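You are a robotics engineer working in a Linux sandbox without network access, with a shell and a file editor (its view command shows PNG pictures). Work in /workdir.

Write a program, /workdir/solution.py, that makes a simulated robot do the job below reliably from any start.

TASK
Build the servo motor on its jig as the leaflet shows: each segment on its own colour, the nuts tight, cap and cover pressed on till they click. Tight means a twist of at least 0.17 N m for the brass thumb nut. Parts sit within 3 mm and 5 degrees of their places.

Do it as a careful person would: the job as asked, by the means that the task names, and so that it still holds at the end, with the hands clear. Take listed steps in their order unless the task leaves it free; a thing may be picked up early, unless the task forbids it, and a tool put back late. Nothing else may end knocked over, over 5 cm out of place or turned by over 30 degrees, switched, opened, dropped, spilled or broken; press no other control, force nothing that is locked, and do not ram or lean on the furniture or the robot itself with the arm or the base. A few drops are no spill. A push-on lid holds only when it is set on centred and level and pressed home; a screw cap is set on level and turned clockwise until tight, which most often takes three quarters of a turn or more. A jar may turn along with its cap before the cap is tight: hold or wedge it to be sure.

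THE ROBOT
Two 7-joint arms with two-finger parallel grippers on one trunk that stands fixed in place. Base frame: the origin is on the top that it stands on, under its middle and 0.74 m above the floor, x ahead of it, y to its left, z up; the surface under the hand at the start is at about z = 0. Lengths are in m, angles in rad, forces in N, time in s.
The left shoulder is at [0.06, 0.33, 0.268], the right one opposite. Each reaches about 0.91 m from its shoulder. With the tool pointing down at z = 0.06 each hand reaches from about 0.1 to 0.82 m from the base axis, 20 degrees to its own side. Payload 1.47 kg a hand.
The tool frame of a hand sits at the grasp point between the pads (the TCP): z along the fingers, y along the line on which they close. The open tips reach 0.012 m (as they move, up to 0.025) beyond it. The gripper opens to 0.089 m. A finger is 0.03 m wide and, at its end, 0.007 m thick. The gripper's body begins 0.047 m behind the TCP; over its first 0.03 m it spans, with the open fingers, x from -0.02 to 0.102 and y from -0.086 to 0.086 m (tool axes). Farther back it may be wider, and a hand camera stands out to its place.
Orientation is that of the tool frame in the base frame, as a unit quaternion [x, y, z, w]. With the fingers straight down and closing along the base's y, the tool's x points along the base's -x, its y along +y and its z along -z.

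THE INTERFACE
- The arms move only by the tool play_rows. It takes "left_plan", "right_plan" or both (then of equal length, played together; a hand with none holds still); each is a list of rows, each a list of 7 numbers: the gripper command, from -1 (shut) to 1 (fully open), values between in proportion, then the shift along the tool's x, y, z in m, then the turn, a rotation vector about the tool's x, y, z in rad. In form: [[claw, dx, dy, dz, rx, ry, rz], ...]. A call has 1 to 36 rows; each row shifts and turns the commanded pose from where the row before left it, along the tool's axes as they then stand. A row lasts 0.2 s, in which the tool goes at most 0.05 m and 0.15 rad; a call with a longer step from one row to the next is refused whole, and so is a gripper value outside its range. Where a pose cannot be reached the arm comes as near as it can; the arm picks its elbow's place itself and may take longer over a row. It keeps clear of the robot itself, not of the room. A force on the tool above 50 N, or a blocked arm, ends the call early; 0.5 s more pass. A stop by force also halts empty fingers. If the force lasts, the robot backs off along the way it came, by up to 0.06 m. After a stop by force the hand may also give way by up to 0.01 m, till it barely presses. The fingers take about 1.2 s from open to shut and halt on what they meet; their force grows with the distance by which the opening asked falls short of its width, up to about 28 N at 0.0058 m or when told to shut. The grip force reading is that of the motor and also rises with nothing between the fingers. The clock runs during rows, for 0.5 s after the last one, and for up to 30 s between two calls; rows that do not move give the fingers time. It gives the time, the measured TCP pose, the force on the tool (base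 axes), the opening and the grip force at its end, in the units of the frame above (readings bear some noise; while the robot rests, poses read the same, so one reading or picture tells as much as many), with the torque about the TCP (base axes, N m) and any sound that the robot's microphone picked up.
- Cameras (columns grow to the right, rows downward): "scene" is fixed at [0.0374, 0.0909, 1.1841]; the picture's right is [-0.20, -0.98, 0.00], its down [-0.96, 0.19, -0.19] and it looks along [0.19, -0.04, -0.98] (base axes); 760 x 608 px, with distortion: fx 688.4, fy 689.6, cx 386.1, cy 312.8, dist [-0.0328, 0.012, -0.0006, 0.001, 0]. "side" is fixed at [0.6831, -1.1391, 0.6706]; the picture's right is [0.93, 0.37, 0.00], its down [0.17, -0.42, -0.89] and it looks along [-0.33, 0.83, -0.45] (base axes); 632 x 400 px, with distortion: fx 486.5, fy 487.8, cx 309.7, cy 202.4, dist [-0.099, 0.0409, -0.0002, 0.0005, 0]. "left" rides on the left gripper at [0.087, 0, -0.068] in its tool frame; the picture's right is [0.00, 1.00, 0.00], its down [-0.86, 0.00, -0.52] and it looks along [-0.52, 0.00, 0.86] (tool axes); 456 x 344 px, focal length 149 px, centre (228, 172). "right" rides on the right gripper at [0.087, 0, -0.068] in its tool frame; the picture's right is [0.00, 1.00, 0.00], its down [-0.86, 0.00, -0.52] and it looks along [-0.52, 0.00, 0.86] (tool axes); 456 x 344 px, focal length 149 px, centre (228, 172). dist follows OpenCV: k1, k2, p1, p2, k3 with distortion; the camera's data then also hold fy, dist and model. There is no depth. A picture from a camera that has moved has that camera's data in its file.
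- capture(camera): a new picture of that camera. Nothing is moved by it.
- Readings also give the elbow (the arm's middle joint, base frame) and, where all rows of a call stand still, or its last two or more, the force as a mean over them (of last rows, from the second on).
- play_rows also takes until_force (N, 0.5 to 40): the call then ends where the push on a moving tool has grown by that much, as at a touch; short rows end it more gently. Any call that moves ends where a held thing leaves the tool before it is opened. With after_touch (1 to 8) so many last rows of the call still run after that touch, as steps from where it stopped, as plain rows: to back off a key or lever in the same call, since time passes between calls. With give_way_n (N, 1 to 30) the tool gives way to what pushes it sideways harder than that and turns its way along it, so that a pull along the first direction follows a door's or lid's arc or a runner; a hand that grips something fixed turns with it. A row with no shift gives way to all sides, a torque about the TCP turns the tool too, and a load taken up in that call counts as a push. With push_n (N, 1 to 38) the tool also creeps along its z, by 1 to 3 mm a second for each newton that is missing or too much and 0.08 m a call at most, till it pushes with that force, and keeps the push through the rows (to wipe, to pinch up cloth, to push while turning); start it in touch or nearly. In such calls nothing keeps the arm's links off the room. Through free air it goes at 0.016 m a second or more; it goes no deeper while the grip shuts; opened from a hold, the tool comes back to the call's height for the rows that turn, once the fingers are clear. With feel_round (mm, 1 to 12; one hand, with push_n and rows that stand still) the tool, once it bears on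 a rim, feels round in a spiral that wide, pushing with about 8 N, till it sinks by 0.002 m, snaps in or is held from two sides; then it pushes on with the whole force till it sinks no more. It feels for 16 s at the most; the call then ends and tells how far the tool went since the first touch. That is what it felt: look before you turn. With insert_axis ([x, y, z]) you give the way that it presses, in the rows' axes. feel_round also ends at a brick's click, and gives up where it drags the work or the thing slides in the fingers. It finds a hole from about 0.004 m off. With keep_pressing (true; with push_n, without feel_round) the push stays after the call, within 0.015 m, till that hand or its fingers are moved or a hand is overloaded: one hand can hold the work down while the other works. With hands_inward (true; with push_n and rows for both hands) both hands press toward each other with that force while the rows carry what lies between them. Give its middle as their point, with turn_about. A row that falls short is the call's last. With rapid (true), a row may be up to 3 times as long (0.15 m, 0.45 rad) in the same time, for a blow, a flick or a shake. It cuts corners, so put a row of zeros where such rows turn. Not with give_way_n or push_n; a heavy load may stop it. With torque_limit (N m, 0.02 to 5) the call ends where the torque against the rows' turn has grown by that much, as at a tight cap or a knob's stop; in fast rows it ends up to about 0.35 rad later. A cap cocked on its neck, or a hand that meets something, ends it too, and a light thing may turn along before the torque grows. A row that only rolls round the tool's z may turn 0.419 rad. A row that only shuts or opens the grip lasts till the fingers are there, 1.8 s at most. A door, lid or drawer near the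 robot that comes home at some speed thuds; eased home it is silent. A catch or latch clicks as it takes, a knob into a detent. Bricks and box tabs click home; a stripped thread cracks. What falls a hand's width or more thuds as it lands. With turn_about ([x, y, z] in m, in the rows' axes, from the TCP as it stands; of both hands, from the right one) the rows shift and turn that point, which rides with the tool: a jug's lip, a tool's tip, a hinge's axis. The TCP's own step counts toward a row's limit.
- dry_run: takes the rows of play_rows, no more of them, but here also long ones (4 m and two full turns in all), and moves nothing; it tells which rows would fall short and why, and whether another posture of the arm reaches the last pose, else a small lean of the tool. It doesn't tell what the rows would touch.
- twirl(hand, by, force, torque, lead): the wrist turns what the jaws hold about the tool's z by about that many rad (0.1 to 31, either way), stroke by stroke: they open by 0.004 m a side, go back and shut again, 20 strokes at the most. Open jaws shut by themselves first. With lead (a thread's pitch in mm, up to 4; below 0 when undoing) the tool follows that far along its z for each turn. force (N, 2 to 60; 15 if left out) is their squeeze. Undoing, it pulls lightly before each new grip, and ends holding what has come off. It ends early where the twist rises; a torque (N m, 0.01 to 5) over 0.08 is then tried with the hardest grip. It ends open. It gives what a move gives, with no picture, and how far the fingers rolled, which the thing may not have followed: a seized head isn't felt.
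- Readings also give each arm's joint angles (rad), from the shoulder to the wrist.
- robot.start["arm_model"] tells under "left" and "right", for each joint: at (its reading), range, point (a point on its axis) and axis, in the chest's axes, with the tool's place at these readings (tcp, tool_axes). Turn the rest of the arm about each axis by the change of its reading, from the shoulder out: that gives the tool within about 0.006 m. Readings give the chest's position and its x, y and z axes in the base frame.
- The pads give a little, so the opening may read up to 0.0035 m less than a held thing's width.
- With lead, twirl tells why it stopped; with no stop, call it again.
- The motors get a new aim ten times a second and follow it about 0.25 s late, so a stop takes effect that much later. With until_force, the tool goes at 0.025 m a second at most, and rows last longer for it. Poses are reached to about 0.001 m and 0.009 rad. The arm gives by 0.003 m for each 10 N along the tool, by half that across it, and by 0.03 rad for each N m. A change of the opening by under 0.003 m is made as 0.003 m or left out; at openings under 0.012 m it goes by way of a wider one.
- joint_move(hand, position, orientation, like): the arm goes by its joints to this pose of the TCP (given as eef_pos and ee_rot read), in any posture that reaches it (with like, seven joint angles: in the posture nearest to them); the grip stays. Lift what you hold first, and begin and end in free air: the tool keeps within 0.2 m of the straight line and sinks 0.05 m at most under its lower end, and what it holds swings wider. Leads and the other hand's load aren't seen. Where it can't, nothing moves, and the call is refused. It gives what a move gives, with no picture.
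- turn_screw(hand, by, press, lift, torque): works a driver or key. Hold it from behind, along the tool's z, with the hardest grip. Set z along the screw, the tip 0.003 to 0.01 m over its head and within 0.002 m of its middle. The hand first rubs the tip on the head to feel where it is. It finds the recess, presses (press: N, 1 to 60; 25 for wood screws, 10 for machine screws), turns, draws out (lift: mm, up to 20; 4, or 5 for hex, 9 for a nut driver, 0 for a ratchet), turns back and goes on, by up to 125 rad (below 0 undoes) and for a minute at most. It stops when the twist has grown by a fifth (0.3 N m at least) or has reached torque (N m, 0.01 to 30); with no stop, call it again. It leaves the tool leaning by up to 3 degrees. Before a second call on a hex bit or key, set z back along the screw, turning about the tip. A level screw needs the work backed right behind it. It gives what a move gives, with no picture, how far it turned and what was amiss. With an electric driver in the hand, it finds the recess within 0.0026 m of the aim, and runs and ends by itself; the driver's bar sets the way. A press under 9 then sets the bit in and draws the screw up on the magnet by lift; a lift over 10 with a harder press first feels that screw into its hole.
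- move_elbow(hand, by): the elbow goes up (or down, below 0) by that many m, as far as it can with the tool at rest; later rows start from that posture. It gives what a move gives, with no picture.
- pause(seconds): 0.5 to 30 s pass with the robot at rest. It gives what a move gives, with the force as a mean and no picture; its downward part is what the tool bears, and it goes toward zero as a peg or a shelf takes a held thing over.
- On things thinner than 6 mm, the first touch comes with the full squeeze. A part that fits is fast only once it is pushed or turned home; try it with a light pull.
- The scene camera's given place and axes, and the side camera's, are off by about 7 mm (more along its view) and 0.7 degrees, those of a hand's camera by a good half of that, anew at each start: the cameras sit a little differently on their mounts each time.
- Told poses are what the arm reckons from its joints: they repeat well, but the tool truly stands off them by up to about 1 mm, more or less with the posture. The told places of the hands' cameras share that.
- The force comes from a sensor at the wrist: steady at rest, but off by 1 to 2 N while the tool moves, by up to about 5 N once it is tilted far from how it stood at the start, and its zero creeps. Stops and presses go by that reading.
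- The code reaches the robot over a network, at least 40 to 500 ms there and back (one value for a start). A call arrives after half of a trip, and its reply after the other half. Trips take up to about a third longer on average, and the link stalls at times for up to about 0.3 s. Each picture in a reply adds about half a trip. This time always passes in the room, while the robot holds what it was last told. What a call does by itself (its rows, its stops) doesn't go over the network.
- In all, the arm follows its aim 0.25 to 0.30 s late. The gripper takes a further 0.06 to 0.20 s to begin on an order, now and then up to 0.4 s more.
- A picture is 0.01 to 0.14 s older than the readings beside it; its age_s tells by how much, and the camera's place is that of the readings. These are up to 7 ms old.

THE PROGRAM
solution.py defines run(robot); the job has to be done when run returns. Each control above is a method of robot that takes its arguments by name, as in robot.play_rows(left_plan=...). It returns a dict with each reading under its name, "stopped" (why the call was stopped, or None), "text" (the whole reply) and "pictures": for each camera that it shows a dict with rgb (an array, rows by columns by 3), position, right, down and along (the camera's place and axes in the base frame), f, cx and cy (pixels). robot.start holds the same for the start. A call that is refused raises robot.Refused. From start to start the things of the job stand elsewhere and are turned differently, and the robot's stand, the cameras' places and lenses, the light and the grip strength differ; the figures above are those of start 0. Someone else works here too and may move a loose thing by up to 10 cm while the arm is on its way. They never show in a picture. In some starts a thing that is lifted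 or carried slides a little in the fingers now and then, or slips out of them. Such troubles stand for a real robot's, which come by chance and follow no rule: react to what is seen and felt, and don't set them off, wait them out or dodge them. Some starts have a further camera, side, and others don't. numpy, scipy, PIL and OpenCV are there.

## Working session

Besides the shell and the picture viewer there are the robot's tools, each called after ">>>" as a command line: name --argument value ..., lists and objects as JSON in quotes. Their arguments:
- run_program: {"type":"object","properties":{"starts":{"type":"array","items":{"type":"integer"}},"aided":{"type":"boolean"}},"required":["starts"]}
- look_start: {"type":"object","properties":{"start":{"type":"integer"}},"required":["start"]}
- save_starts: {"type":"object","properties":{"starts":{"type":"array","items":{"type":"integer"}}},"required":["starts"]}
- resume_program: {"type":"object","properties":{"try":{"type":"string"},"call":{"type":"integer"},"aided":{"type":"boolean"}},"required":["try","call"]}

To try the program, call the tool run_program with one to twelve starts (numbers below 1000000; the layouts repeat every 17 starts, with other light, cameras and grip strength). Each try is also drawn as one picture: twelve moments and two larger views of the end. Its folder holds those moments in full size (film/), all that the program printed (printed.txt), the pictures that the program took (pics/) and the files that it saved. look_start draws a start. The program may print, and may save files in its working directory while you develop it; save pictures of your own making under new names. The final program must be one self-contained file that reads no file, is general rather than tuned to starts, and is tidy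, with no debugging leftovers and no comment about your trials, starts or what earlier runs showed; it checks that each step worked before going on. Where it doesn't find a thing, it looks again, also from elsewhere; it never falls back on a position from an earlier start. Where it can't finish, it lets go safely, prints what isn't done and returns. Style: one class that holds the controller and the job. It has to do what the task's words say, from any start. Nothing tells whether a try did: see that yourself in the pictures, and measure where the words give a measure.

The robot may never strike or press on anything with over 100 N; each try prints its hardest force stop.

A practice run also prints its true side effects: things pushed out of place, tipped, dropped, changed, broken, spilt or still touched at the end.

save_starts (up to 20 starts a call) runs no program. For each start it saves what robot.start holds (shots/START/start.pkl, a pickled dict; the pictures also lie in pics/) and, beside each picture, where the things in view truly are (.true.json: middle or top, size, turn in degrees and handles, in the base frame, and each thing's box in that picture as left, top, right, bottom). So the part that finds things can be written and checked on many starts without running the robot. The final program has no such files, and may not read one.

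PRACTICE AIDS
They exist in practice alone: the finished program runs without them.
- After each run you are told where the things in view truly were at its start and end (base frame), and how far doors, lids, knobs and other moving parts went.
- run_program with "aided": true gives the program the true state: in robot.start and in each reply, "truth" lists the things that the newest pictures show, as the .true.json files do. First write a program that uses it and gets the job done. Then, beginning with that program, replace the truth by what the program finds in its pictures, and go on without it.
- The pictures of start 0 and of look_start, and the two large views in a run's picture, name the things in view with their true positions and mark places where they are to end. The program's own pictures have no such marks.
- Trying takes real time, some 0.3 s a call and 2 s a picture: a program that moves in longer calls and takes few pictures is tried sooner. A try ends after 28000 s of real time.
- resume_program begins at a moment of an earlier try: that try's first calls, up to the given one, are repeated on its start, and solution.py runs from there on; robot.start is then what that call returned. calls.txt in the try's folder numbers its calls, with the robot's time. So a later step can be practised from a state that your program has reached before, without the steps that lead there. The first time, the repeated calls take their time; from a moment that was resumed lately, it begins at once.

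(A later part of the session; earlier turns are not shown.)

```bash
cd /workdir; ls; wc -l src/*.py; cat src/a_head.py
```

```text
__pycache__
final.py
job.py
pics
runs
shots
solution.py
src
src_v1
src_v2
src_v3
src_v4
src_v5
src_v6
src_v7
start0
tools
v
  182 src/a_head.py
  311 src/b_vision.py
  225 src/c_hand.py
  337 src/d_robot.py
  178 src/e_look.py
  403 src/f_job.py
 1636 total
"""Builds the servo motor on its jig, working from the two hand cameras and the wrist force sensors."""
import itertools
from types import SimpleNamespace as Record

import cv2
import numpy as np
from scipy.ndimage import grey_closing, maximum_filter
from scipy.optimize import least_squares
from scipy.sparse import csr_matrix
from scipy.sparse.csgraph import dijkstra
from scipy.spatial.transform import Rotation

MM = 0.001
DEG = np.pi / 180


# ---------------------------------------------------------------- geometry

def ramp(x, zero, one):
    return np.clip((x - zero) / (one - zero), 0, 1)


def wrap(angle):
    return (angle + np.pi) % (2 * np.pi) - np.pi


def heading(angle):
    return np.array([np.cos(angle), np.sin(angle)])


def heading3(angle):
    return np.r_[heading(angle), 0]


def norm(vector):
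    return float(np.linalg.norm(vector))


def eased(length):
    """Shares of a way that is so many full rows long, one to a row, with a gentle start and end."""
    rows = np.arange(int(length + 2.6) if length > 0.4 else 1)
    steps = np.minimum(np.minimum(rows, rows[::-1]) + 1, 2.5)
    return steps.cumsum() / steps.sum()


def circle(radius, z, count=24, centre=(0, 0)):
    """Points of a level circle given in mm, as rows of x, y, z (m) and the outward normal."""
    normal = heading(np.arange(count) * 2 * np.pi / count).T
    return np.c_[(radius * normal + centre) * MM, np.full(count, z * MM), normal]


def polygon(corners, z, step):
    """The same for an anticlockwise polygon, with a point about every `step` mm."""
    corners, rows = np.array(corners, float), []
    for a, b in zip(corners, np.roll(corners, -1, 0)):
        count = max(1, round(norm(b - a) / step))
        along = (b - a) / norm(b - a)
        for share in (np.arange(count) + 1) / (count + 1):
            rows.append([*(a + share * (b - a)) * MM, z * MM, along[1], -along[0]])
    return np.array(rows)


def box(x0, x1, y0, y1, z, step):
    return polygon([(x0, y0), (x1, y0), (x1, y1), (x0, y1)], z, step)


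def placed(points, poses):
    """Model points as they stand at one pose (x, y, yaw) or at each of an array of poses."""
    x, y, yaw = np.moveaxis(np.asarray(poses, float), -1, 0)[..., None]
    c, s = np.cos(yaw), np.sin(yaw)
    px, py, pz, nx, ny = points.T
    return np.stack([x + c * px - s * py, y + s * px + c * py, pz + 0 * x, c * nx - s * ny, s * nx + c * ny], -1)


def around(points, angles):
    return np.vstack([placed(points, (0, 0, angle)) for angle in angles])


# ---------------------------------------------------------------- the things

ANY_YAW = np.arange(24) * 15 * DEG
RODS = np.array([0, 120, 240]) * DEG
POCKETS = (30 + 60 * np.arange(6)) * DEG
COLOURS = ('red', 'yellow', 'green')
SEGMENT_CAP = [(-9, -11), (0.6, -17), (4.2, -8.5), (5, 0), (4.2, 8.5), (0.6, 17), (-9, 11)]
SEGMENT_CORE = [(-9, -11.5), (3.5, -20), (7.7, -10.5), (9, 0), (7.7, 10.5), (3.5, 20), (-9, 11.5)]


def shape(outline, marks, blocks, count=1, period=0, rims=None, middle=None, lying=None):
    """A thing's outline, its coloured marks and the blocks (x, y, half sizes, corner radius, top; mm) it fills.

    It looks the same after a turn by its period, and after any turn where that is 0. Its walls reach as far
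    below the height `middle` as the outline lies above it. `lying` is its shape once it has fallen on its side.
    """
    blocks = np.array(blocks, float) * MM
    return Record(outline=outline, marks=marks, blocks=blocks, count=count, period=period, lying=lying,
                  rims=outline if rims is None else rims, middle=outline[0, 2] / 2 if middle is None else middle * MM,
                  top=blocks[:, 5].max(), radius=float(np.hypot(*outline[:, :2].T).max()), girth=norm(blocks[0, 2:4]) + blocks[0, 4])


def face(z, *radii):
    return np.vstack([circle(radius, z, 12) for radius in radii])


def roller(x0, x1, radius, middle, share=1):
    """The outline of a cylinder that lies along x with its axis at the height `middle`, or so much of its upper side."""
    points = box(x0, x1, -share * radius, share * radius, middle, max(2.5, radius / 4))
    points[:, 2] += np.sqrt(np.maximum((radius * MM) ** 2 - points[:, 1] ** 2, 0))
    return points


def disc(radius, height, colour, marked, count=1, side=None, period=np.pi):
    half = height / 2
    lying = shape(roller(-half, half, radius, radius), [(side or colour, roller(-half / 2, half / 2, radius, radius, 0.5))],
                  [(0, 0, half, radius, 0, 2 * radius)], period=period, middle=radius)
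    return shape(circle(radius, height), [(colour, face(height, *marked))], [(0, 0, 0, 0, radius, height)], count,
                 rims=circle(radius, height, 48), lying=lying)


def segment(colour):
    end, core = box(18, 25.5, -17, 17, 9, 2.5), box(-17.5, 17.5, -19, 19, 9, 4)
    end[:, 2] += end[:, 3].clip(0) * 7 * MM * ramp(abs(end[:, 1]), 17 * MM, 9 * MM)
    ends = around(end[end[:, 3] > -0.5], (0, np.pi))
    marks = [(colour, around(box(20.5, 22.5, -9, 9, 14, 5), (0, np.pi))), ('solid', box(-10, 10, -8, 8, 17, 5))]
    lying = shape(np.vstack([ends[::2], core[abs(core[:, 4]) > 0.5]]), marks, [(0, 0, 25.5, 20, 0, 18)], period=np.pi, rims=ends, middle=9)
    return shape(polygon(SEGMENT_CORE, 46, 5), [(colour, polygon(np.array(SEGMENT_CAP) * (0.5, 0.7) - (1, 0), 51, 4))],
                 [(0, 0, 5, 16, 4, 51)], count=2, period=2 * np.pi, rims=polygon(SEGMENT_CAP, 51, 2), lying=lying)


def rotor():
    sides = np.vstack([roller(20, 62, 5, 21), roller(66, 100, 4, 21)])
    lying = shape(np.vstack([roller(-15, 15, 21, 21), sides[sides[:, 3] == 0][::2]]),
                  [('dark', roller(-9, 9, 21, 21, 0.5)), ('solid', box(24, 104, -1, 1, 26, 8))],
                  [(0, 0, 15, 21, 0, 42), (43, 0, 70, 6, 0, 27)], period=2 * np.pi, middle=21)
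    shaft = np.vstack([circle(0, z, 1) for z in range(69, 140, 10)])
    return shape(circle(21, 45), [('dark', face(45, 13, 17)), ('solid', shaft)],
                 [(0, 0, 0, 0, 21, 47), (0, 0, 0, 0, 7, 95), (0, 0, 0, 0, 4, 139)], rims=circle(21, 45, 48), lying=lying)


def nut():
    model = disc(12, 14, 'brass', (6, 9), count=3, period=2 * np.pi)
    body, collar = roller(-3, 7, 12, 12), roller(-7, -3, 6.5, 12)
    model.lying.outline = model.lying.rims = np.vstack([body[(body[:, 0] > -2 * MM) | (abs(body[:, 1]) > 6.5 * MM)], collar[collar[:, 0] < -4 * MM]])
    return model


def cover():
    lying = shape(box(-7, 7, -20, 20, 34, 4), [('dark', box(-3, 3, -14, 14, 34, 5))], [(0, 0, 7, 20, 0, 34)], period=2 * np.pi)
    return shape(box(-17, 17, -20, 20, 14, 4), [('dark', np.vstack([box(-11, 11, -14, 14, 14, 7), face(14, 4)]))],
                 [(0, 0, 17, 20, 0, 14)], period=np.pi, lying=lying)


SHAPES = {
    'bearing': disc(15.5, 10, 'steel', (8, 11, 14), count=2, side='solid'),
    **{colour + ' segment': segment(colour) for colour in COLOURS},
    'ring': disc(40, 10, 'orange', (27, 31, 35), period=2 * np.pi),
    'rotor': rotor(),
    'housing': disc(46, 68, 'blue', (43, 44)),
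    'shield': shape(np.vstack([around(circle(46, 12, 48)[3:14], RODS), around(circle(8, 12, 12, (54, 0))[[0, 1, 2, 3, 9, 10, 11]], RODS)]),
                    [('light', face(13, 28, 40)), ('light', around(circle(5, 12, 6, (53, 0)), RODS))],
                    [(0, 0, 0, 0, 46, 13), (0, 0, 0, 0, 20, 27)] + [(*54 * heading(rod), 0, 0, 9, 13) for rod in RODS], period=2 * np.pi / 3),
    'nut': nut(),
    'seal': disc(13, 10, 'brown', (9, 10.5)),
    'spacer': disc(9, 10, 'dark', (3, 6)),
    'pulley': disc(17.4, 22, 'light', (8, 11, 14), side='solid'),
    'cover': cover(),
    'cap': disc(7.8, 14, 'red', (2, 4), period=2 * np.pi),
    'stand': shape(circle(26, 14), [('light', face(22, 12, 18))], [(0, 0, 0, 0, 29, 26)]),
}
UNDERSIDES = {'cap': (face(14, 1, 2), face(14, 5.2), 0.8), 'ring': (face(10, 25, 30), face(10, 27.5), 1.09),
              'nut': (face(14, 6.8, 7.1), face(14, 5.2, 5.6), 0.95), 'cover': (box(-13.5, 13.5, -16.5, 16.5, 14, 3), face(14, 4, 8), 0.78)}
JIG = shape(box(-88, 72, -85, 85, 12, 14),
            [('dark', np.vstack([box(-60, 50, -76, 76, 12, 20), box(40, 64, -60, 60, 12, 30)])),
             ('light', np.vstack([circle(43, 30), circle(19, 33, 12)])),
             ('light', box(-82, -52.5, -17.7, 17.7, 36, 8)),
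             ('vivid', around(np.vstack([circle(2, 12, 3, (54, 0)), circle(2, 28, 3, (31, 0))]), POCKETS))],
            [(-8, 0, 80, 85, 0, 12), (0, 0, 0, 0, 46, 33), (-67, -5, 16, 24, 0, 33)]
            + [(x, y, 0, 0, 6, 19) for x in (-76.4, 60.3) for y in (-73.4, 73.4)]
            + [(*54 * heading(rod), 0, 0, 4, 117) for rod in RODS], period=2 * np.pi)
JIG_TABS = around(box(49, 59, -7.2, 7.2, 12, 3.5), POCKETS)
JIG_RIMS = np.vstack([box(-88, 72, -85, 85, 12, 11), box(-83.2, -51.3, -18.9, 18.9, 36, 6), circle(46, 28, 48)]
                     + [circle(5.8, 13, 10, (x, y)) for x in (-76.4, 60.3) for y in (-73.4, 73.4)])
```

```bash
cd /workdir; cat src/b_vision.py
```

```text
# ---------------------------------------------------------------- pictures

CELL = 3 * MM
CORNER = np.array([-0.3, -1.11])
CELLS = (420, 740)
TALLEST = 0.3
GRID = CORNER + CELL * np.moveaxis(np.indices(CELLS), 0, -1)
LEVELS = np.arange(1, 16) * TALLEST / 15
MAT = np.array([75, 120, 92], 'f4')


def make_view(picture, mount):
    """A picture in colours that are measured against the mat round about, with its camera."""
    rgb = picture['rgb'].astype('f4')
    r, g, b = rgb.transpose(2, 0, 1)
    greenish = (g > 1.15 * r) & (g > 1.04 * b) & (g > 35)
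    usual = np.median(rgb[greenish], 0) if greenish.sum() > 500 else MAT
    ratio = cv2.GaussianBlur(rgb, (0, 0), 0.8) / usual
    level = ratio.mean(2)
    mat = (np.ptp(ratio, axis=2) < 0.13 * level) & (level > 0.45) & (level < 1.7)
    mat = cv2.erode(mat.astype('f4'), np.ones((3, 3)))[..., None]
    local = (cv2.GaussianBlur(mat * rgb, (0, 0), 9) + 0.03 * usual) / (cv2.GaussianBlur(mat, (0, 0), 9)[..., None] + 0.03)
    rows, columns = np.indices(level.shape)
    axes = np.array([picture['right'], picture['down'], picture['along']], float)
    rays = np.dstack([columns - picture['cx'], rows - picture['cy'], np.full(level.shape, picture['f'])]) @ axes
    steepness = np.clip(-rays[..., 2] / np.linalg.norm(rays, axis=2), 0, 1)
    clear_of_fingers = rows < 1.13 * picture['cy'] + 60 * ramp(abs(columns - picture['cx']), 100, 190)
    return Record(rgb=rgb / local.astype('f4') * MAT, raw=rgb / usual * MAT, mount=mount, axes=axes, masks={}, shown=None,
                  position=np.array(picture['position']), f=picture['f'], centre=np.array([picture['cx'], picture['cy']]),
                  weight=(steepness ** 4 * clear_of_fingers).astype('f4'))


def likeness(rgb, name):
    """From 0 to 1: how much each of these colours is like the named one."""
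    r, g, b = np.moveaxis(rgb, -1, 0)
    total = r + g + b + 30
    u, v, level = (r - g) / total, (b - (r + g) / 2) / total, (r + g + b) / MAT.sum()
    tint = np.hypot(u + 0.157 * level / (level + 0.105), v + 0.017)
    if name == 'mat':
        return ramp(tint, 0.13, 0.04) * ramp(level, 0.4, 0.8) * ramp(level, 1.7, 1.25)
    if name == 'solid':
        return 1 - likeness(rgb, 'mat')
    grey = ramp(np.hypot(u + 0.02, v), 0.14, 0.08)
    if name == 'steel':
        return grey * np.maximum(ramp(tint, 0.03, 0.08), ramp(level, 0.7, 0.4))
    if name == 'light':
        return grey * ramp(level, 0.95, 1.4)
    if name == 'dark':
        return ramp(level, 0.95, 0.6) * ramp(np.hypot(u + 0.05, v), 0.18, 0.1) * ramp(tint + 0.25 * (1 - level), 0.06, 0.15)
    if name == 'blue':
        return ramp(v, 0.06, 0.2)
    if name == 'green':
        return ramp(u, -0.19, -0.3) * ramp(level, 0.3, 0.55)
    if name == 'vivid':
        return np.max([likeness(rgb, colour) for colour in COLOURS], 0)
    hue, strength = np.arctan2(-v, u + 0.05) / DEG, np.hypot(u + 0.05, v)
    low, high, least = {'red': (10, 38, 0.3), 'brown': (10, 45, 0.17), 'orange': (38, 58, 0.28),
                        'brass': (56, 100, 0.17), 'yellow': (58, 95, 0.24)}[name]
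    return ramp(hue, low - 8, low) * ramp(hue, high + 8, high) * ramp(strength, 0.5 * least, least)


def mask(view, colour):
    """The likeness of a whole view to a colour, from 0 to 255."""
    if colour not in view.masks:
        view.masks[colour] = np.round(255 * likeness(view.rgb, colour)).astype('u1')
    return view.masks[colour] if view.shown is None else view.masks[colour] & view.shown


def colour_at(view, colour, pixels):
    return sample(mask(view, colour), pixels) / 255


def seen_from(views, foot):
    """The views as they would be if a surface at this height were the bench."""
    return [Record(**{**vars(view), 'position': view.position - (0, 0, foot)}) for view in views]


def blank_out(views, parts):
    """The views without the colours of these parts, which then cannot be taken for anything else."""
    rounds, solids, blanked = heading(ANY_YAW + 0.1).T, [], []
    for part in parts:
        for x, y, half_x, half_y, radius, top in part.model.blocks:
            rim = (x, y) + np.sign(rounds) * (half_x, half_y) + radius * rounds
            solids.append(placed(np.vstack([np.c_[rim, np.full(len(rim), part.foot + z), rounds] for z in (0, top)]), part.pose)[:, :3])
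    for view in views:
        shown = np.full(view.weight.shape, 255, 'u1')
        for solid in solids:
            if ((solid - view.position) @ view.axes[2]).min() > 20 * MM:
                cv2.fillConvexPoly(shown, cv2.convexHull(project(view, solid).round().astype('i4')), 0)
        blanked.append(Record(**{**vars(view), 'shown': shown}))
    return blanked


def camera_matrix(view, mount=None):
    """The 3 by 4 projection of a view, set right by what is known of the camera's mount."""
    mount = view.mount if mount is None else mount
    lens = np.array([[view.f, 0, view.centre[0]], [0, view.f, view.centre[1]], [0, 0, 1]])
    return lens @ Rotation.from_rotvec(mount[3:]).as_matrix() @ np.c_[view.axes, -view.axes @ view.position - mount[:3]]


def project(view, points, mount=None):
    matrix = camera_matrix(view, mount)
    image = points[..., :3] @ matrix[:, :3].T + matrix[:, 3]
    return image[..., :2] / np.maximum(image[..., 2:], 1e-3)


def sample(image, pixels, method=cv2.INTER_LINEAR):
    grid = np.clip(pixels, -99, 9999).reshape(-1, pixels.shape[-2], 2).astype('f4')
    return cv2.remap(image, grid, None, method).reshape(pixels.shape[:-1] + image.shape[2:])


def from_above(view, image, z):
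    """An image of this view laid on the map of the bench, as if all of it lay at the height z."""
    plane = np.array([[0, CELL, CORNER[0]], [CELL, 0, CORNER[1]], [0, 0, z], [0, 0, 1]])
    return cv2.warpPerspective(image, camera_matrix(view) @ plane, CELLS[::-1], flags=cv2.INTER_LINEAR | cv2.WARP_INVERSE_MAP)


def cell_of(xy):
    return np.clip(np.round((xy[..., :2] - CORNER) / CELL).astype(int), 0, np.array(CELLS) - 1)


def mosaic(views, colour, z):
    total, weights = np.zeros(CELLS, 'f4'), 1e-3
    for view in views:
        weight = view.weight / float(view.position[2]) ** 2
        total = total + from_above(view, mask(view, colour) * weight / 255, z)
        weights = weights + from_above(view, weight, z)
    return (total / (weights + 0.05)).astype('f4')


def ring_mean(image, inner, outer):
    reach = int(outer / CELL) + 1
    distance = CELL * np.hypot(*np.mgrid[-reach:reach + 1, -reach:reach + 1])
    kernel = ramp(distance, inner - CELL, inner) * ramp(distance, outer + CELL, outer)
    return np.maximum(cv2.filter2D(image, -1, (kernel / kernel.sum()).astype('f4')), 0)


def silhouette(view, points, middle):
    """Outline points as the camera sees them against the ground: those that face it lie at the foot of their wall."""
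    facing = ((view.position[:2] - points[..., :2]) * points[..., 3:]).sum(-1) > 0
    points = points.copy()
    points[..., 2] += 2 * facing * (middle - points[..., 2])
    return points


def match(views, model, poses, cluttered=False):
    """From 0 to 1 for each pose: how well the views show this thing there, against the mat or, if cluttered, against anything."""
    scores, weights = [], []
    outline = placed(model.outline, poses)
    for view in views:
        distance = norm(view.position - np.r_[poses[:, :2].mean(0), 0])
        weight = sample(view.weight, project(view, outline[len(poses) // 2])).mean() / distance ** 2
        if weight < 0.05:
            continue
        edge = silhouette(view, outline, model.middle)
        step = np.dstack([edge[..., 3:], 0 * edge[..., :1]]) * max(2 * MM, 1.4 * distance / view.f)
        outside, inside = project(view, edge[..., :3] + step), project(view, edge[..., :3] - step)
        contrast = colour_at(view, 'mat', outside) - colour_at(view, 'mat', inside)
        if cluttered:
            change = np.linalg.norm(np.log((sample(view.rgb, outside) + 25) / (sample(view.rgb, inside) + 25)), axis=-1)
            contrast = np.maximum(contrast, 0.7 * ramp(change, 0.2, 0.7) * colour_at(view, 'solid', inside))
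        colours = [colour_at(view, colour, project(view, placed(points, poses))).mean(-1) for colour, points in model.marks]
        scores.append(np.clip(contrast, 0, 1).mean(-1) * np.prod(colours, 0) ** (1 / len(colours)))
        weights.append(weight)
    if not scores:
        return np.zeros(len(poses))
    scores = np.array(scores)
    weights = np.array(weights)[:, None] * (0.25 + scores)
    return (weights * scores).sum(0) / weights.sum(0)


def settle(views, model, xy, cluttered=False):
    """The best matching pose near a place, and its score."""
    yaws = np.arange(0, model.period, min(15 * DEG, 8 * MM / model.radius)) if model.period else np.zeros(1)
    pose, step = np.r_[xy, 0], max(2 * MM, model.radius / 20)
    for _ in range(3):
        shifts = step * np.arange(-2, 3)
        poses = pose + np.array(list(itertools.product(shifts, shifts, yaws)))
        scores = match(views, model, poses, cluttered)
        pose, step = poses[scores.argmax()], step / 2
        yaws = step / model.radius * np.arange(-2, 3) * 2 if model.period else yaws
    return pose, float(scores.max())


def sightings(views, model, allowed, most=8, cluttered=False):
    """Likely places of a thing within the allowed cells, as (score, pose), the best first."""
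    colour, points = model.marks[0]
    radii = np.hypot(*points[:, :2].T)
    inner = radii.min() if radii.min() > 20 * MM else 0
    outer = min(model.radius, 1.4 * model.girth) + 4 * MM
    coloured = mosaic(views, colour, points[0, 2]) * (allowed | cluttered).astype('f4')
    promise = (ring_mean(coloured, inner, radii.max()) - 0.7 * ring_mean(coloured, outer, outer + 5 * MM)) * allowed
    promise *= np.maximum(ring_mean(mosaic(views, 'mat', 0), outer, outer + 12 * MM) ** 0.7, 0.3 * cluttered)
    peaks = np.argwhere((promise == maximum_filter(promise, 7)) & (promise > 0.02))
    peaks = peaks[np.argsort(-promise[tuple(peaks.T)])[:most]]
    found = [settle(views, model, CORNER + CELL * peak, cluttered)[::-1] for peak in peaks]
    return sorted(found, key=lambda sighting: -sighting[0])


def attitudes(kind, fallen):
    """The shapes in which a part may be found: standing, and also on its side if it may have fallen."""
    return [SHAPES[kind]] + [SHAPES[kind].lying] * bool(fallen and SHAPES[kind].lying)


def spot(views, kind, allowed, foot=0, fallen=False):
    """All that might be a part of this kind in the allowed cells of a surface at this height."""
    return [Record(kind=kind, model=model, pose=pose, foot=foot, score=score,
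                   lost=False, fallen=fallen, inverted=False, snags=0, seen_by=None, job=None)
            for model in attitudes(kind, fallen)
            for score, pose in sightings(seen_from(views, foot), model, allowed, 4 + 2 * SHAPES[kind].count, fallen)]


def overlap(first, second):
    return (norm(first.pose[:2] - second.pose[:2]) < 0.6 * (first.model.girth + second.model.girth) + 5 * MM
            and (first.kind == second.kind or abs(first.foot - second.foot) < 20 * MM))


def recognise(spotted, wanted):
    """The best of what was spotted, as many of each kind as are wanted; each place goes to its best match."""
    things = []
    for thing in sorted(spotted, key=lambda thing: -thing.score):
        if sum(other.kind == thing.kind for other in things) < wanted[thing.kind] and not any(overlap(thing, other) for other in things):
            things.append(thing)
    return things


def shows_underside(view, part):
    """Whether a part that has a top and a bottom lies upside down, told by the shading of its face."""
    if part.kind not in UNDERSIDES or part.model is not SHAPES[part.kind]:
        return False
    first, second, ratio = UNDERSIDES[part.kind]
    first, second = (sample(view.raw, project(view, placed(points, part.pose))[None]).mean() for points in (first, second))
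    return first < ratio * second


def true_to_shading(view, pose):
    """The pose of the cap on its side, whose outline is nearly square, turned so that its shading changes across its axis."""
    steps, poses = np.linspace(-6, 6, 7), pose + np.outer((0, np.pi / 2), (0, 0, 1))
    points = np.array([(0.75 * x, y, 7.8 + np.sqrt(7.8 ** 2 - y ** 2), 0, 0) for y in steps for x in steps]) * MM
    profiles = sample(view.raw, project(view, placed(points, poses)))[..., 0].reshape(2, 7, 7).mean(2)
    return poses[np.argmax([np.polyval(np.polyfit(steps, profile, 2), steps).std() for profile in profiles])]


def carve(views):
    """For each cell the lowest height at which some view sees through to the mat."""
    heights = np.full(CELLS, TALLEST, 'f4')
    mats = [cv2.erode(np.uint8(255) * (mask(view, 'mat') > 100) * (view.weight > 0), np.ones((3, 3))) for view in views]
    for z in np.arange(TALLEST, -MM, -10 * MM):
        for view, mat in zip(views, mats):
            if view.position[2] > z + 30 * MM:
                heights[from_above(view, mat, z) > 127] = max(z, 0)
    return heights


def edges_in(view, points, mount, reach):
    """For outline points: whether an edge shows within `reach` pixels, where it is, and its normal."""
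    normals = np.c_[points[:, 3:], np.zeros(len(points))] * 0.1 * MM
    pixels = project(view, points, mount)
    along = project(view, points[:, :3] + np.cross([0, 0, 1], normals), mount) - pixels
    across = along[:, ::-1] * (1, -1) / (np.linalg.norm(along, axis=1, keepdims=True) + 1e-12)
    across *= np.sign(((project(view, points[:, :3] + normals, mount) - pixels) * across).sum(1, keepdims=True))
    steps = np.arange(-reach - 1, reach + 2.1, 0.25)
    line = sample(view.raw, pixels[:, None] + steps[:, None] * across[:, None], cv2.INTER_CUBIC)
    change = np.linalg.norm(line - line[:, -3:].mean(1, keepdims=True), axis=2)
    slope, steps = (change[:, :-6] - change[:, 6:]), steps[3:-3]
    outermost = slope / (1 + (change[:, 6:] / 25) ** 2)
    best = (outermost * np.exp(-0.5 * (steps / reach) ** 2)).argmax(1)
    near = slope * (abs(steps - steps[best, None] + 0.25) < 1.3)
    near = np.clip(near - 0.6 * near.max(1, keepdims=True), 1e-6, None)
    offset = (near * steps).sum(1) / near.sum(1)
    seen = (slope.max(1) > 12) & (abs(offset) < reach) & (sample(view.weight, pixels[None])[0] > 0.02)
    return seen, pixels + offset[:, None] * across, across


def fit_edges(views, rims, pose, spread, reaches, flats=np.zeros((0, 5)), swell=0):
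    """Fits a thing's pose (3 numbers) and the camera's mount (6) to its edges, each within its spread.

    Rims are top edges of walls and count only where the wall is hidden; all edges may lie out or in by about
    `swell` pixels. Returns the nine numbers, that offset, and the share of the edge points that agree with them.
    """
    model = np.vstack([rims, flats])
    start = np.r_[pose, views[0].mount, 0]
    spread = np.r_[spread, np.zeros(9 - len(spread)), swell]
    free = spread > 0

    def state(change):
        numbers = start.copy()
        numbers[free] += change * spread[free]
        return numbers

    def misfit(change):
        numbers = state(change)
        points = placed(model, numbers[:3])
        return np.concatenate([((project(view, points[seen], numbers[3:9]) - pixels) * across).sum(1) + numbers[9]
                               for view, seen, pixels, across in found] + [0.5 * change])

    change = np.zeros(free.sum())
    for reach in reaches:
        numbers, found, expected = state(change), [], 0
        points = placed(model, numbers[:3])
        for view in views:
            seen, pixels, across = edges_in(view, points, numbers[3:9], reach)
            towards = view.position - points[:, :3]
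            shown = ((towards[:, :2] * points[:, 3:]).sum(1) < 0.08 * towards[:, 2]) | (np.arange(len(model)) >= len(rims))
            expected += (shown & (sample(view.weight, pixels[None])[0] > 0.02)).sum()
            seen &= shown
            found.append((view, seen, pixels[seen], across[seen]))
        change = least_squares(misfit, change, loss='cauchy', f_scale=max(0.4, reach / 4), max_nfev=10).x
    return state(change), float((abs(misfit(change)[:-len(change)]) < 0.8).sum() / max(expected, 1))
```

```bash
cd /workdir; cat src/c_hand.py
```

```text
# ---------------------------------------------------------------- the hand and its grips

SIDES = {'left': 1, 'right': -1}
WIDE = 88.8 * MM
FINGER = (7, 8, 14, 20, 29, 46), (0, 10, 13, 30, 45, 60)
CAMERA = np.array([87, 0, -68]) * MM
WRIST_LENGTH, WRIST_OFFSET = 0.2468, 0.076
UPPER_ARM, FOREARM = (0.0525, 0.293), (0.0775, 0.3425)
UP = np.array([0, 0, 1.0])
MOST_ROWS = 36
POSTS = 3
CARRY_GAP = 14 * MM
TOUCHED, LOOSENED = 'as was asked', 'left the tool'
SURVEY = ((0.3, 1.3), (0.5, 1.05), (0.3, 0.45), (0.55, 0.4), (0.55, -0.2), (0.3, -0.35), (0.55, -0.75), (0.28, -1.15))


def others(parts, part):
    return [other for other in parts if other is not part]


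def cheapest(ways):
    return min(filter(None, ways), key=lambda way: way.cost, default=None)


def turn(vector):
    return cv2.Rodrigues(np.asarray(vector, float))[0]


def turn_between(first, second):
    """The rotation vector, in the first frame's axes, that takes it to the second."""
    return Rotation.from_matrix(first.T @ second).as_rotvec()


def pointing_down(yaw, tilt=0):
    """Tool axes with the camera looking towards `yaw`; a tilt leans the hand's body away from the camera."""
    return turn(UP * yaw) @ np.diag([-1.0, 1, -1]) @ turn([0, tilt, 0])


def yaw_of(axes):
    return np.arctan2(-axes[0, 1], axes[1, 1])


def tip_depth(width):
    """How far the fingertips reach beyond the TCP at this opening."""
    return np.sqrt(0.055 ** 2 - (0.035465 - (WIDE - width) / 2) ** 2) - 0.030


def patch(x0, x1, half_y, z0, z1):
    """Points on a strip of the hand's underside (mm, tool axes) that slopes from z0 at x0 to z1 at x1."""
    along = np.linspace((x0, z0), (x1, z1), int(abs(x1 - x0) / 7) + 2)
    return np.array([(x, y, z) for x, z in along for y in np.linspace(-half_y, half_y, int(half_y / 3.5) + 2)]) * MM


BODY = np.vstack([patch(-22, 22, 50, -47, -47), patch(-32, -32, 50, -90, -90), patch(32, 32, 50, -90, -90),
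                  patch(73, 102, 15, -52, -52), patch(30, 73, 6, -105, -66), patch(-56, -30, 16, -79, -79),
                  circle(56, -150, 24)[:, :3], circle(110, -195, 24)[:, :3]])


def hand_points(width):
    """Points on the underside of the fingers and of the palm, camera, plug and wrist, in tool axes."""
    fingers = [(x * MM, side * (width / 2 + out * MM), tip_depth(width) - MM * np.interp(out, *FINGER))
               for out in np.arange(0, 47, 3.5) for x in range(-15, 16, 5) for side in (-1, 1) if out < 25 or abs(x) <= 10]
    return np.vstack([fingers, BODY])


def grip(width, tips, yaw=0, tilt=0, at=(0, 0), shift=0, cost=0):
    """A way to hold a part (mm): where the TCP is and how the tool stands, in the part's own frame."""
    axes = pointing_down(yaw, tilt)
    middle = np.r_[at + shift * heading(yaw), max(tips, 1.5 + 15 * abs(np.sin(tilt)))] * MM
    return Record(width=width * MM, axes=axes, position=middle - axes[:, 2] * tip_depth(width * MM),
                  cost=cost + 5 * abs(tilt) + 0.15 * abs(shift), then=None)


def grips_across(width, tips, yaws=(0,), tilts=(0, -0.2, 0.2, -0.35), shifts=(0, 5, -5, 10, -10), at=(0, 0)):
    return [grip(width, tips, yaw, tilt, at, shift) for yaw in yaws for tilt in tilts for shift in shifts if not (tilt and shift)]


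def segment_grips(before, after, rod_side):
    """Grips on a segment that keep the inner finger off the neighbours that already stand beside its pocket."""
    yaws = (np.pi / 2, -np.pi / 2)
    if not (before and after):
        return [grip(18, 31, yaw, at=(0, 4.5 * (before - after))) for yaw in yaws]
    lean = 26 * DEG
    return [grip(14, 44.2 + 15 * np.sin(lean), yaw, -rod_side * np.sign(yaw) * lean, (-2, rod_side * (15 * np.cos(lean) - 5.5)), cost=-2)
            for yaw in yaws]


def bench_grips(part):
    """All the ways to hold a part that is only being moved about the bench."""
    kind, tilts, both_ways = part.kind, (0, -0.2, 0.2, -0.35, 0.35, -0.5), np.array([-90, 90]) * DEG
    if part.model is not SHAPES[kind]:
        half, radius, _, top = part.model.blocks[0, 2:] / MM
        across = grips_across(2 * radius, max(top / 2 - 8, 2), (0, np.pi), tilts, (0, 5, -5)) * (kind != 'housing')
        return across + grips_across(2 * half, max(top - 18, 2), both_ways, tilts, (0,)) * (kind != 'rotor')
    if kind.endswith('segment'):
        return (grips_across(18, 31, both_ways, tilts, (0, 5, -5)) + grips_across(14, 44.5, both_ways, (0,), (0, 5, -5), (-2, 0))
                + [grip(40, 28, yaw, tilt, (3.5, 0), cost=4) for yaw in (0, np.pi) for tilt in tilts])
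    if kind == 'cover':
        return grips_across(40, 4, (0, np.pi), tilts) + grips_across(34, 4, both_ways, tilts)
    if kind == 'housing':
        return grips_across(7, 50, (0,), tilts, (0,), (0, 43.3)) + grips_across(7, 50, (0,), tilts, (0,), (0, -43.3))
    if kind == 'shield':
        return grips_across(38.7, 17, ANY_YAW[:8], tilts[:4], (0,))
    return grips_across(12, 78, (0,), tilts, (0,)) if kind == 'rotor' else grips_across(2 * part.model.radius / MM, 3, (0,), tilts)


def tipping_grips(part):
    """Slanting grips by which a part is tipped a quarter turn, x axis upward: off its side onto its foot, or off its head onto its side.

    Each also tells the shape that the part has then, and what the grip has become.
    """
    standing, lying = SHAPES[part.kind], SHAPES[part.kind].lying
    shapes = [(lying, lying.middle), (standing, 26.5 * MM if part.kind == 'rotor' else standing.top / 2)]
    (_, middle), (model, middle_after) = shapes if part.model is lying else shapes[::-1]
    if part.kind == 'housing':
        holds = [grip(8.5, 36, 0, 55 * DEG, (20, side * 43.3)) for side in (-1, 1)]
    elif part.kind == 'rotor':
        holds = [grip(42, 15, 0, 49 * DEG, (-3, 0))]
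    else:
        holds = [grip(2 * lying.blocks[0, 3] / MM, middle / MM - 6, yaw, tilt * DEG, (-10 if part.kind.endswith('segment') else -7, 0))
                 for yaw, tilt in ((0, 55), (np.pi, -35))[:1 + (part.model is lying)]]
    tip = turn([0, -np.pi / 2, 0])
    for hold in holds:
        position, axes = tip @ (hold.position - UP * middle) + UP * middle_after, tip @ hold.axes
        lowest = (position + hand_points(hold.width) @ axes.T)[:, 2].min()
        hold.model, hold.then = model, Record(width=hold.width, axes=axes, position=position + UP * max(0, 1.5 * MM - lowest))
    return holds


def dragging_grips(part):
    """The ways to set the closed fingertips on top of a loose part."""
    *_, radius, top = part.model.blocks[0] / MM
    return [grip(0, top, yaw, tilt, aside * heading(yaw + np.pi / 2), shift, 0.1 * abs(aside))
            for yaw in ANY_YAW for aside in ((radius - 8, 8 - radius) if radius > 30 else (0, 6, -6)) for tilt, shift in ((0, 0), (0, 9), (0, -9), (-0.3, 0), (0.3, 0))]


def turns_of(model):
    """The turns after which a shape is the same."""
    return np.arange(0, 2 * np.pi - 0.01, model.period) if model.period else ANY_YAW


def hold_pose(hold, pose, foot=0):
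    """The tool's position and axes for a grip on a part at this pose (x, y, yaw) with its foot at this height."""
    about = turn(UP * pose[2])
    return np.r_[pose[:2], foot] + about @ hold.position, about @ hold.axes


def blocks_at(model, pose, foot=0):
    """A thing's blocks where it stands, as rows of x, y, half sizes, corner radius, top and yaw."""
    blocks = model.blocks
    return np.c_[pose[:2] + blocks[:, :2] @ turn(UP * pose[2])[:2, :2].T, blocks[:, 2:5], blocks[:, 5] + foot, np.full(len(blocks), pose[2])]


def gaps_beside(blocks, points):
    """The level distance from each point to each block."""
    (x, y, half_x, half_y, radius, _, yaw), points = blocks.T.astype('f4'), points.astype('f4')
    dx, dy = points[..., :1] - x, points[..., 1:2] - y
    along, across = abs(dx * np.cos(yaw) + dy * np.sin(yaw)) - half_x, abs(dy * np.cos(yaw) - dx * np.sin(yaw)) - half_y
    return np.hypot(np.maximum(along, 0), np.maximum(across, 0)) + np.minimum(np.maximum(along, across), 0) - radius


def tops_near(blocks, places, reach):
    """For each place the height of the tallest block within this level distance."""
    tops = np.zeros(places.shape[:-1])
    for block in blocks:
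        tops = np.maximum(tops, (gaps_beside(block[None], places)[..., 0] < reach) * block[5])
    return tops


def cheapest_path(costs, start, goal):
    """The cells from start to goal through a grid of costs over x, y and yaw, the last of which goes round."""
    index, links = np.arange(costs.size).reshape(costs.shape), []
    for move in itertools.product((0, 1), (-1, 0, 1), (-1, 0, 1)):
        if move > (0, 0, 0):
            inner = np.s_[move[0]:, max(move[1], 0):costs.shape[1] + min(move[1], 0)]
            ends = index[inner].ravel(), np.roll(index, move, (0, 1, 2))[inner].ravel()
            links.append((norm(move) * (costs.flat[ends[0]] + costs.flat[ends[1]]), *ends))
    weights, *ends = np.hstack(links)
    graph = csr_matrix((weights, np.array(ends, int)), (costs.size, costs.size))
    onward = dijkstra(graph, directed=False, indices=index[tuple(goal)], return_predecessors=True)[1]
    path = [index[tuple(start)]]
    while onward[path[-1]] >= 0:
        path.append(onward[path[-1]])
    return np.transpose(np.unravel_index(path, costs.shape))


def step(kind, grips, touches, foot, entry, at=(0, 0), yaws=ANY_YAW, release=None, clicks=False, probes=None):
    """One part's way onto the jig (mm, jig frame).

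    Its foot may first meet the jig at `entry` and ends at `foot`; where the hand cannot take it that far, it is let go
    at `release`. `touches` are the ways to set the fingertips on its top once it is there. A large part that is caught
    is tried at its `probes` (shifts and turns); a small one feels its way in.
    """
    return Record(kind=kind, grips=grips, touches=touches, foot=foot * MM, entry=entry * MM, at=np.array(at) * MM, yaws=yaws,
                  release=(release or foot) * MM, clicks=clicks, probes=probes)


def near_rods(*degrees):
    return (RODS[:, None] + np.array(degrees) * DEG).ravel()


NEAR = np.c_[circle(1.1, 0, 6)[[0, 3, 1, 4, 2, 5], 1::-1], np.zeros(6)]
PROBES = np.vstack([NEAR, np.c_[circle(2.1, 0, 10)[[0, 5, 1, 6, 9, 4, 2, 7, 8, 3], 1::-1], np.zeros(10)]])
TURNING_PROBES = np.vstack([[(0, 0, DEG), (0, 0, -DEG)], NEAR, NEAR + (0, 0, DEG), NEAR - (0, 0, DEG), PROBES[6:]])
FIRST_BEARING = step('bearing', grips_across(32, 5, shifts=(0, 4, -4)), [grip(0, 10)], 28, 34, yaws=near_rods(165, 180, 195), release=30)
UP_TO_NUTS = [
    step('ring', grips_across(80, 2, shifts=(0,)), [grip(52, 10)], 75, 79, yaws=near_rods(0, 60), probes=PROBES),
    step('rotor', grips_across(12, 78, shifts=(0,)), [grip(0, 139)], 29, 85, probes=PROBES),
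    step('housing', grips_across(7, 51, (0, np.pi), (0,), (0,), (0, 43.3)), [grip(0, 68, yaw, at=(0, 43.3)) for yaw in (np.pi / 2, -np.pi / 2)],
         28, 85, yaws=near_rods(-50, -30, -10), release=63, probes=PROBES),
    step('bearing', grips_across(32, 2), [grip(19, 10)], 92, 168, release=98),
    step('shield', grips_across(38.7, 17, ANY_YAW[:8], shifts=(0,)), grips_across(28, 27, ANY_YAW[:8], (0,), (0,)), 92, 168,
         yaws=RODS, probes=TURNING_PROBES),
    *(step('nut', grips_across(24, 5.5, shifts=(0, 4, -4)), [grip(0, 14)], 106.5, 117, 54 * heading(rod),
           rod + np.array([0, 20, -20, 180, 200, 160]) * DEG, release=111.5) for rod in RODS),
]
AFTER_NUTS = [
    step('seal', grips_across(26, 4), [grip(16, 10)], 114, 168, release=120.5),
    step('spacer', grips_across(18, 3), [grip(12, 10)], 126, 168),
    step('pulley', grips_across(34.8, 8), [grip(19, 22)], 136, 168),
    step('cover', [grip(40, 5, tilt=-0.2), grip(40, 5, shift=-10)], [grip(0, 14, shift=-11)], 33.6, 40, (-67.3, 0), (0,), clicks=True),
    step('cap', grips_across(15.6, 5), [grip(0, 14)], 160, 168, clicks=True),
]
```

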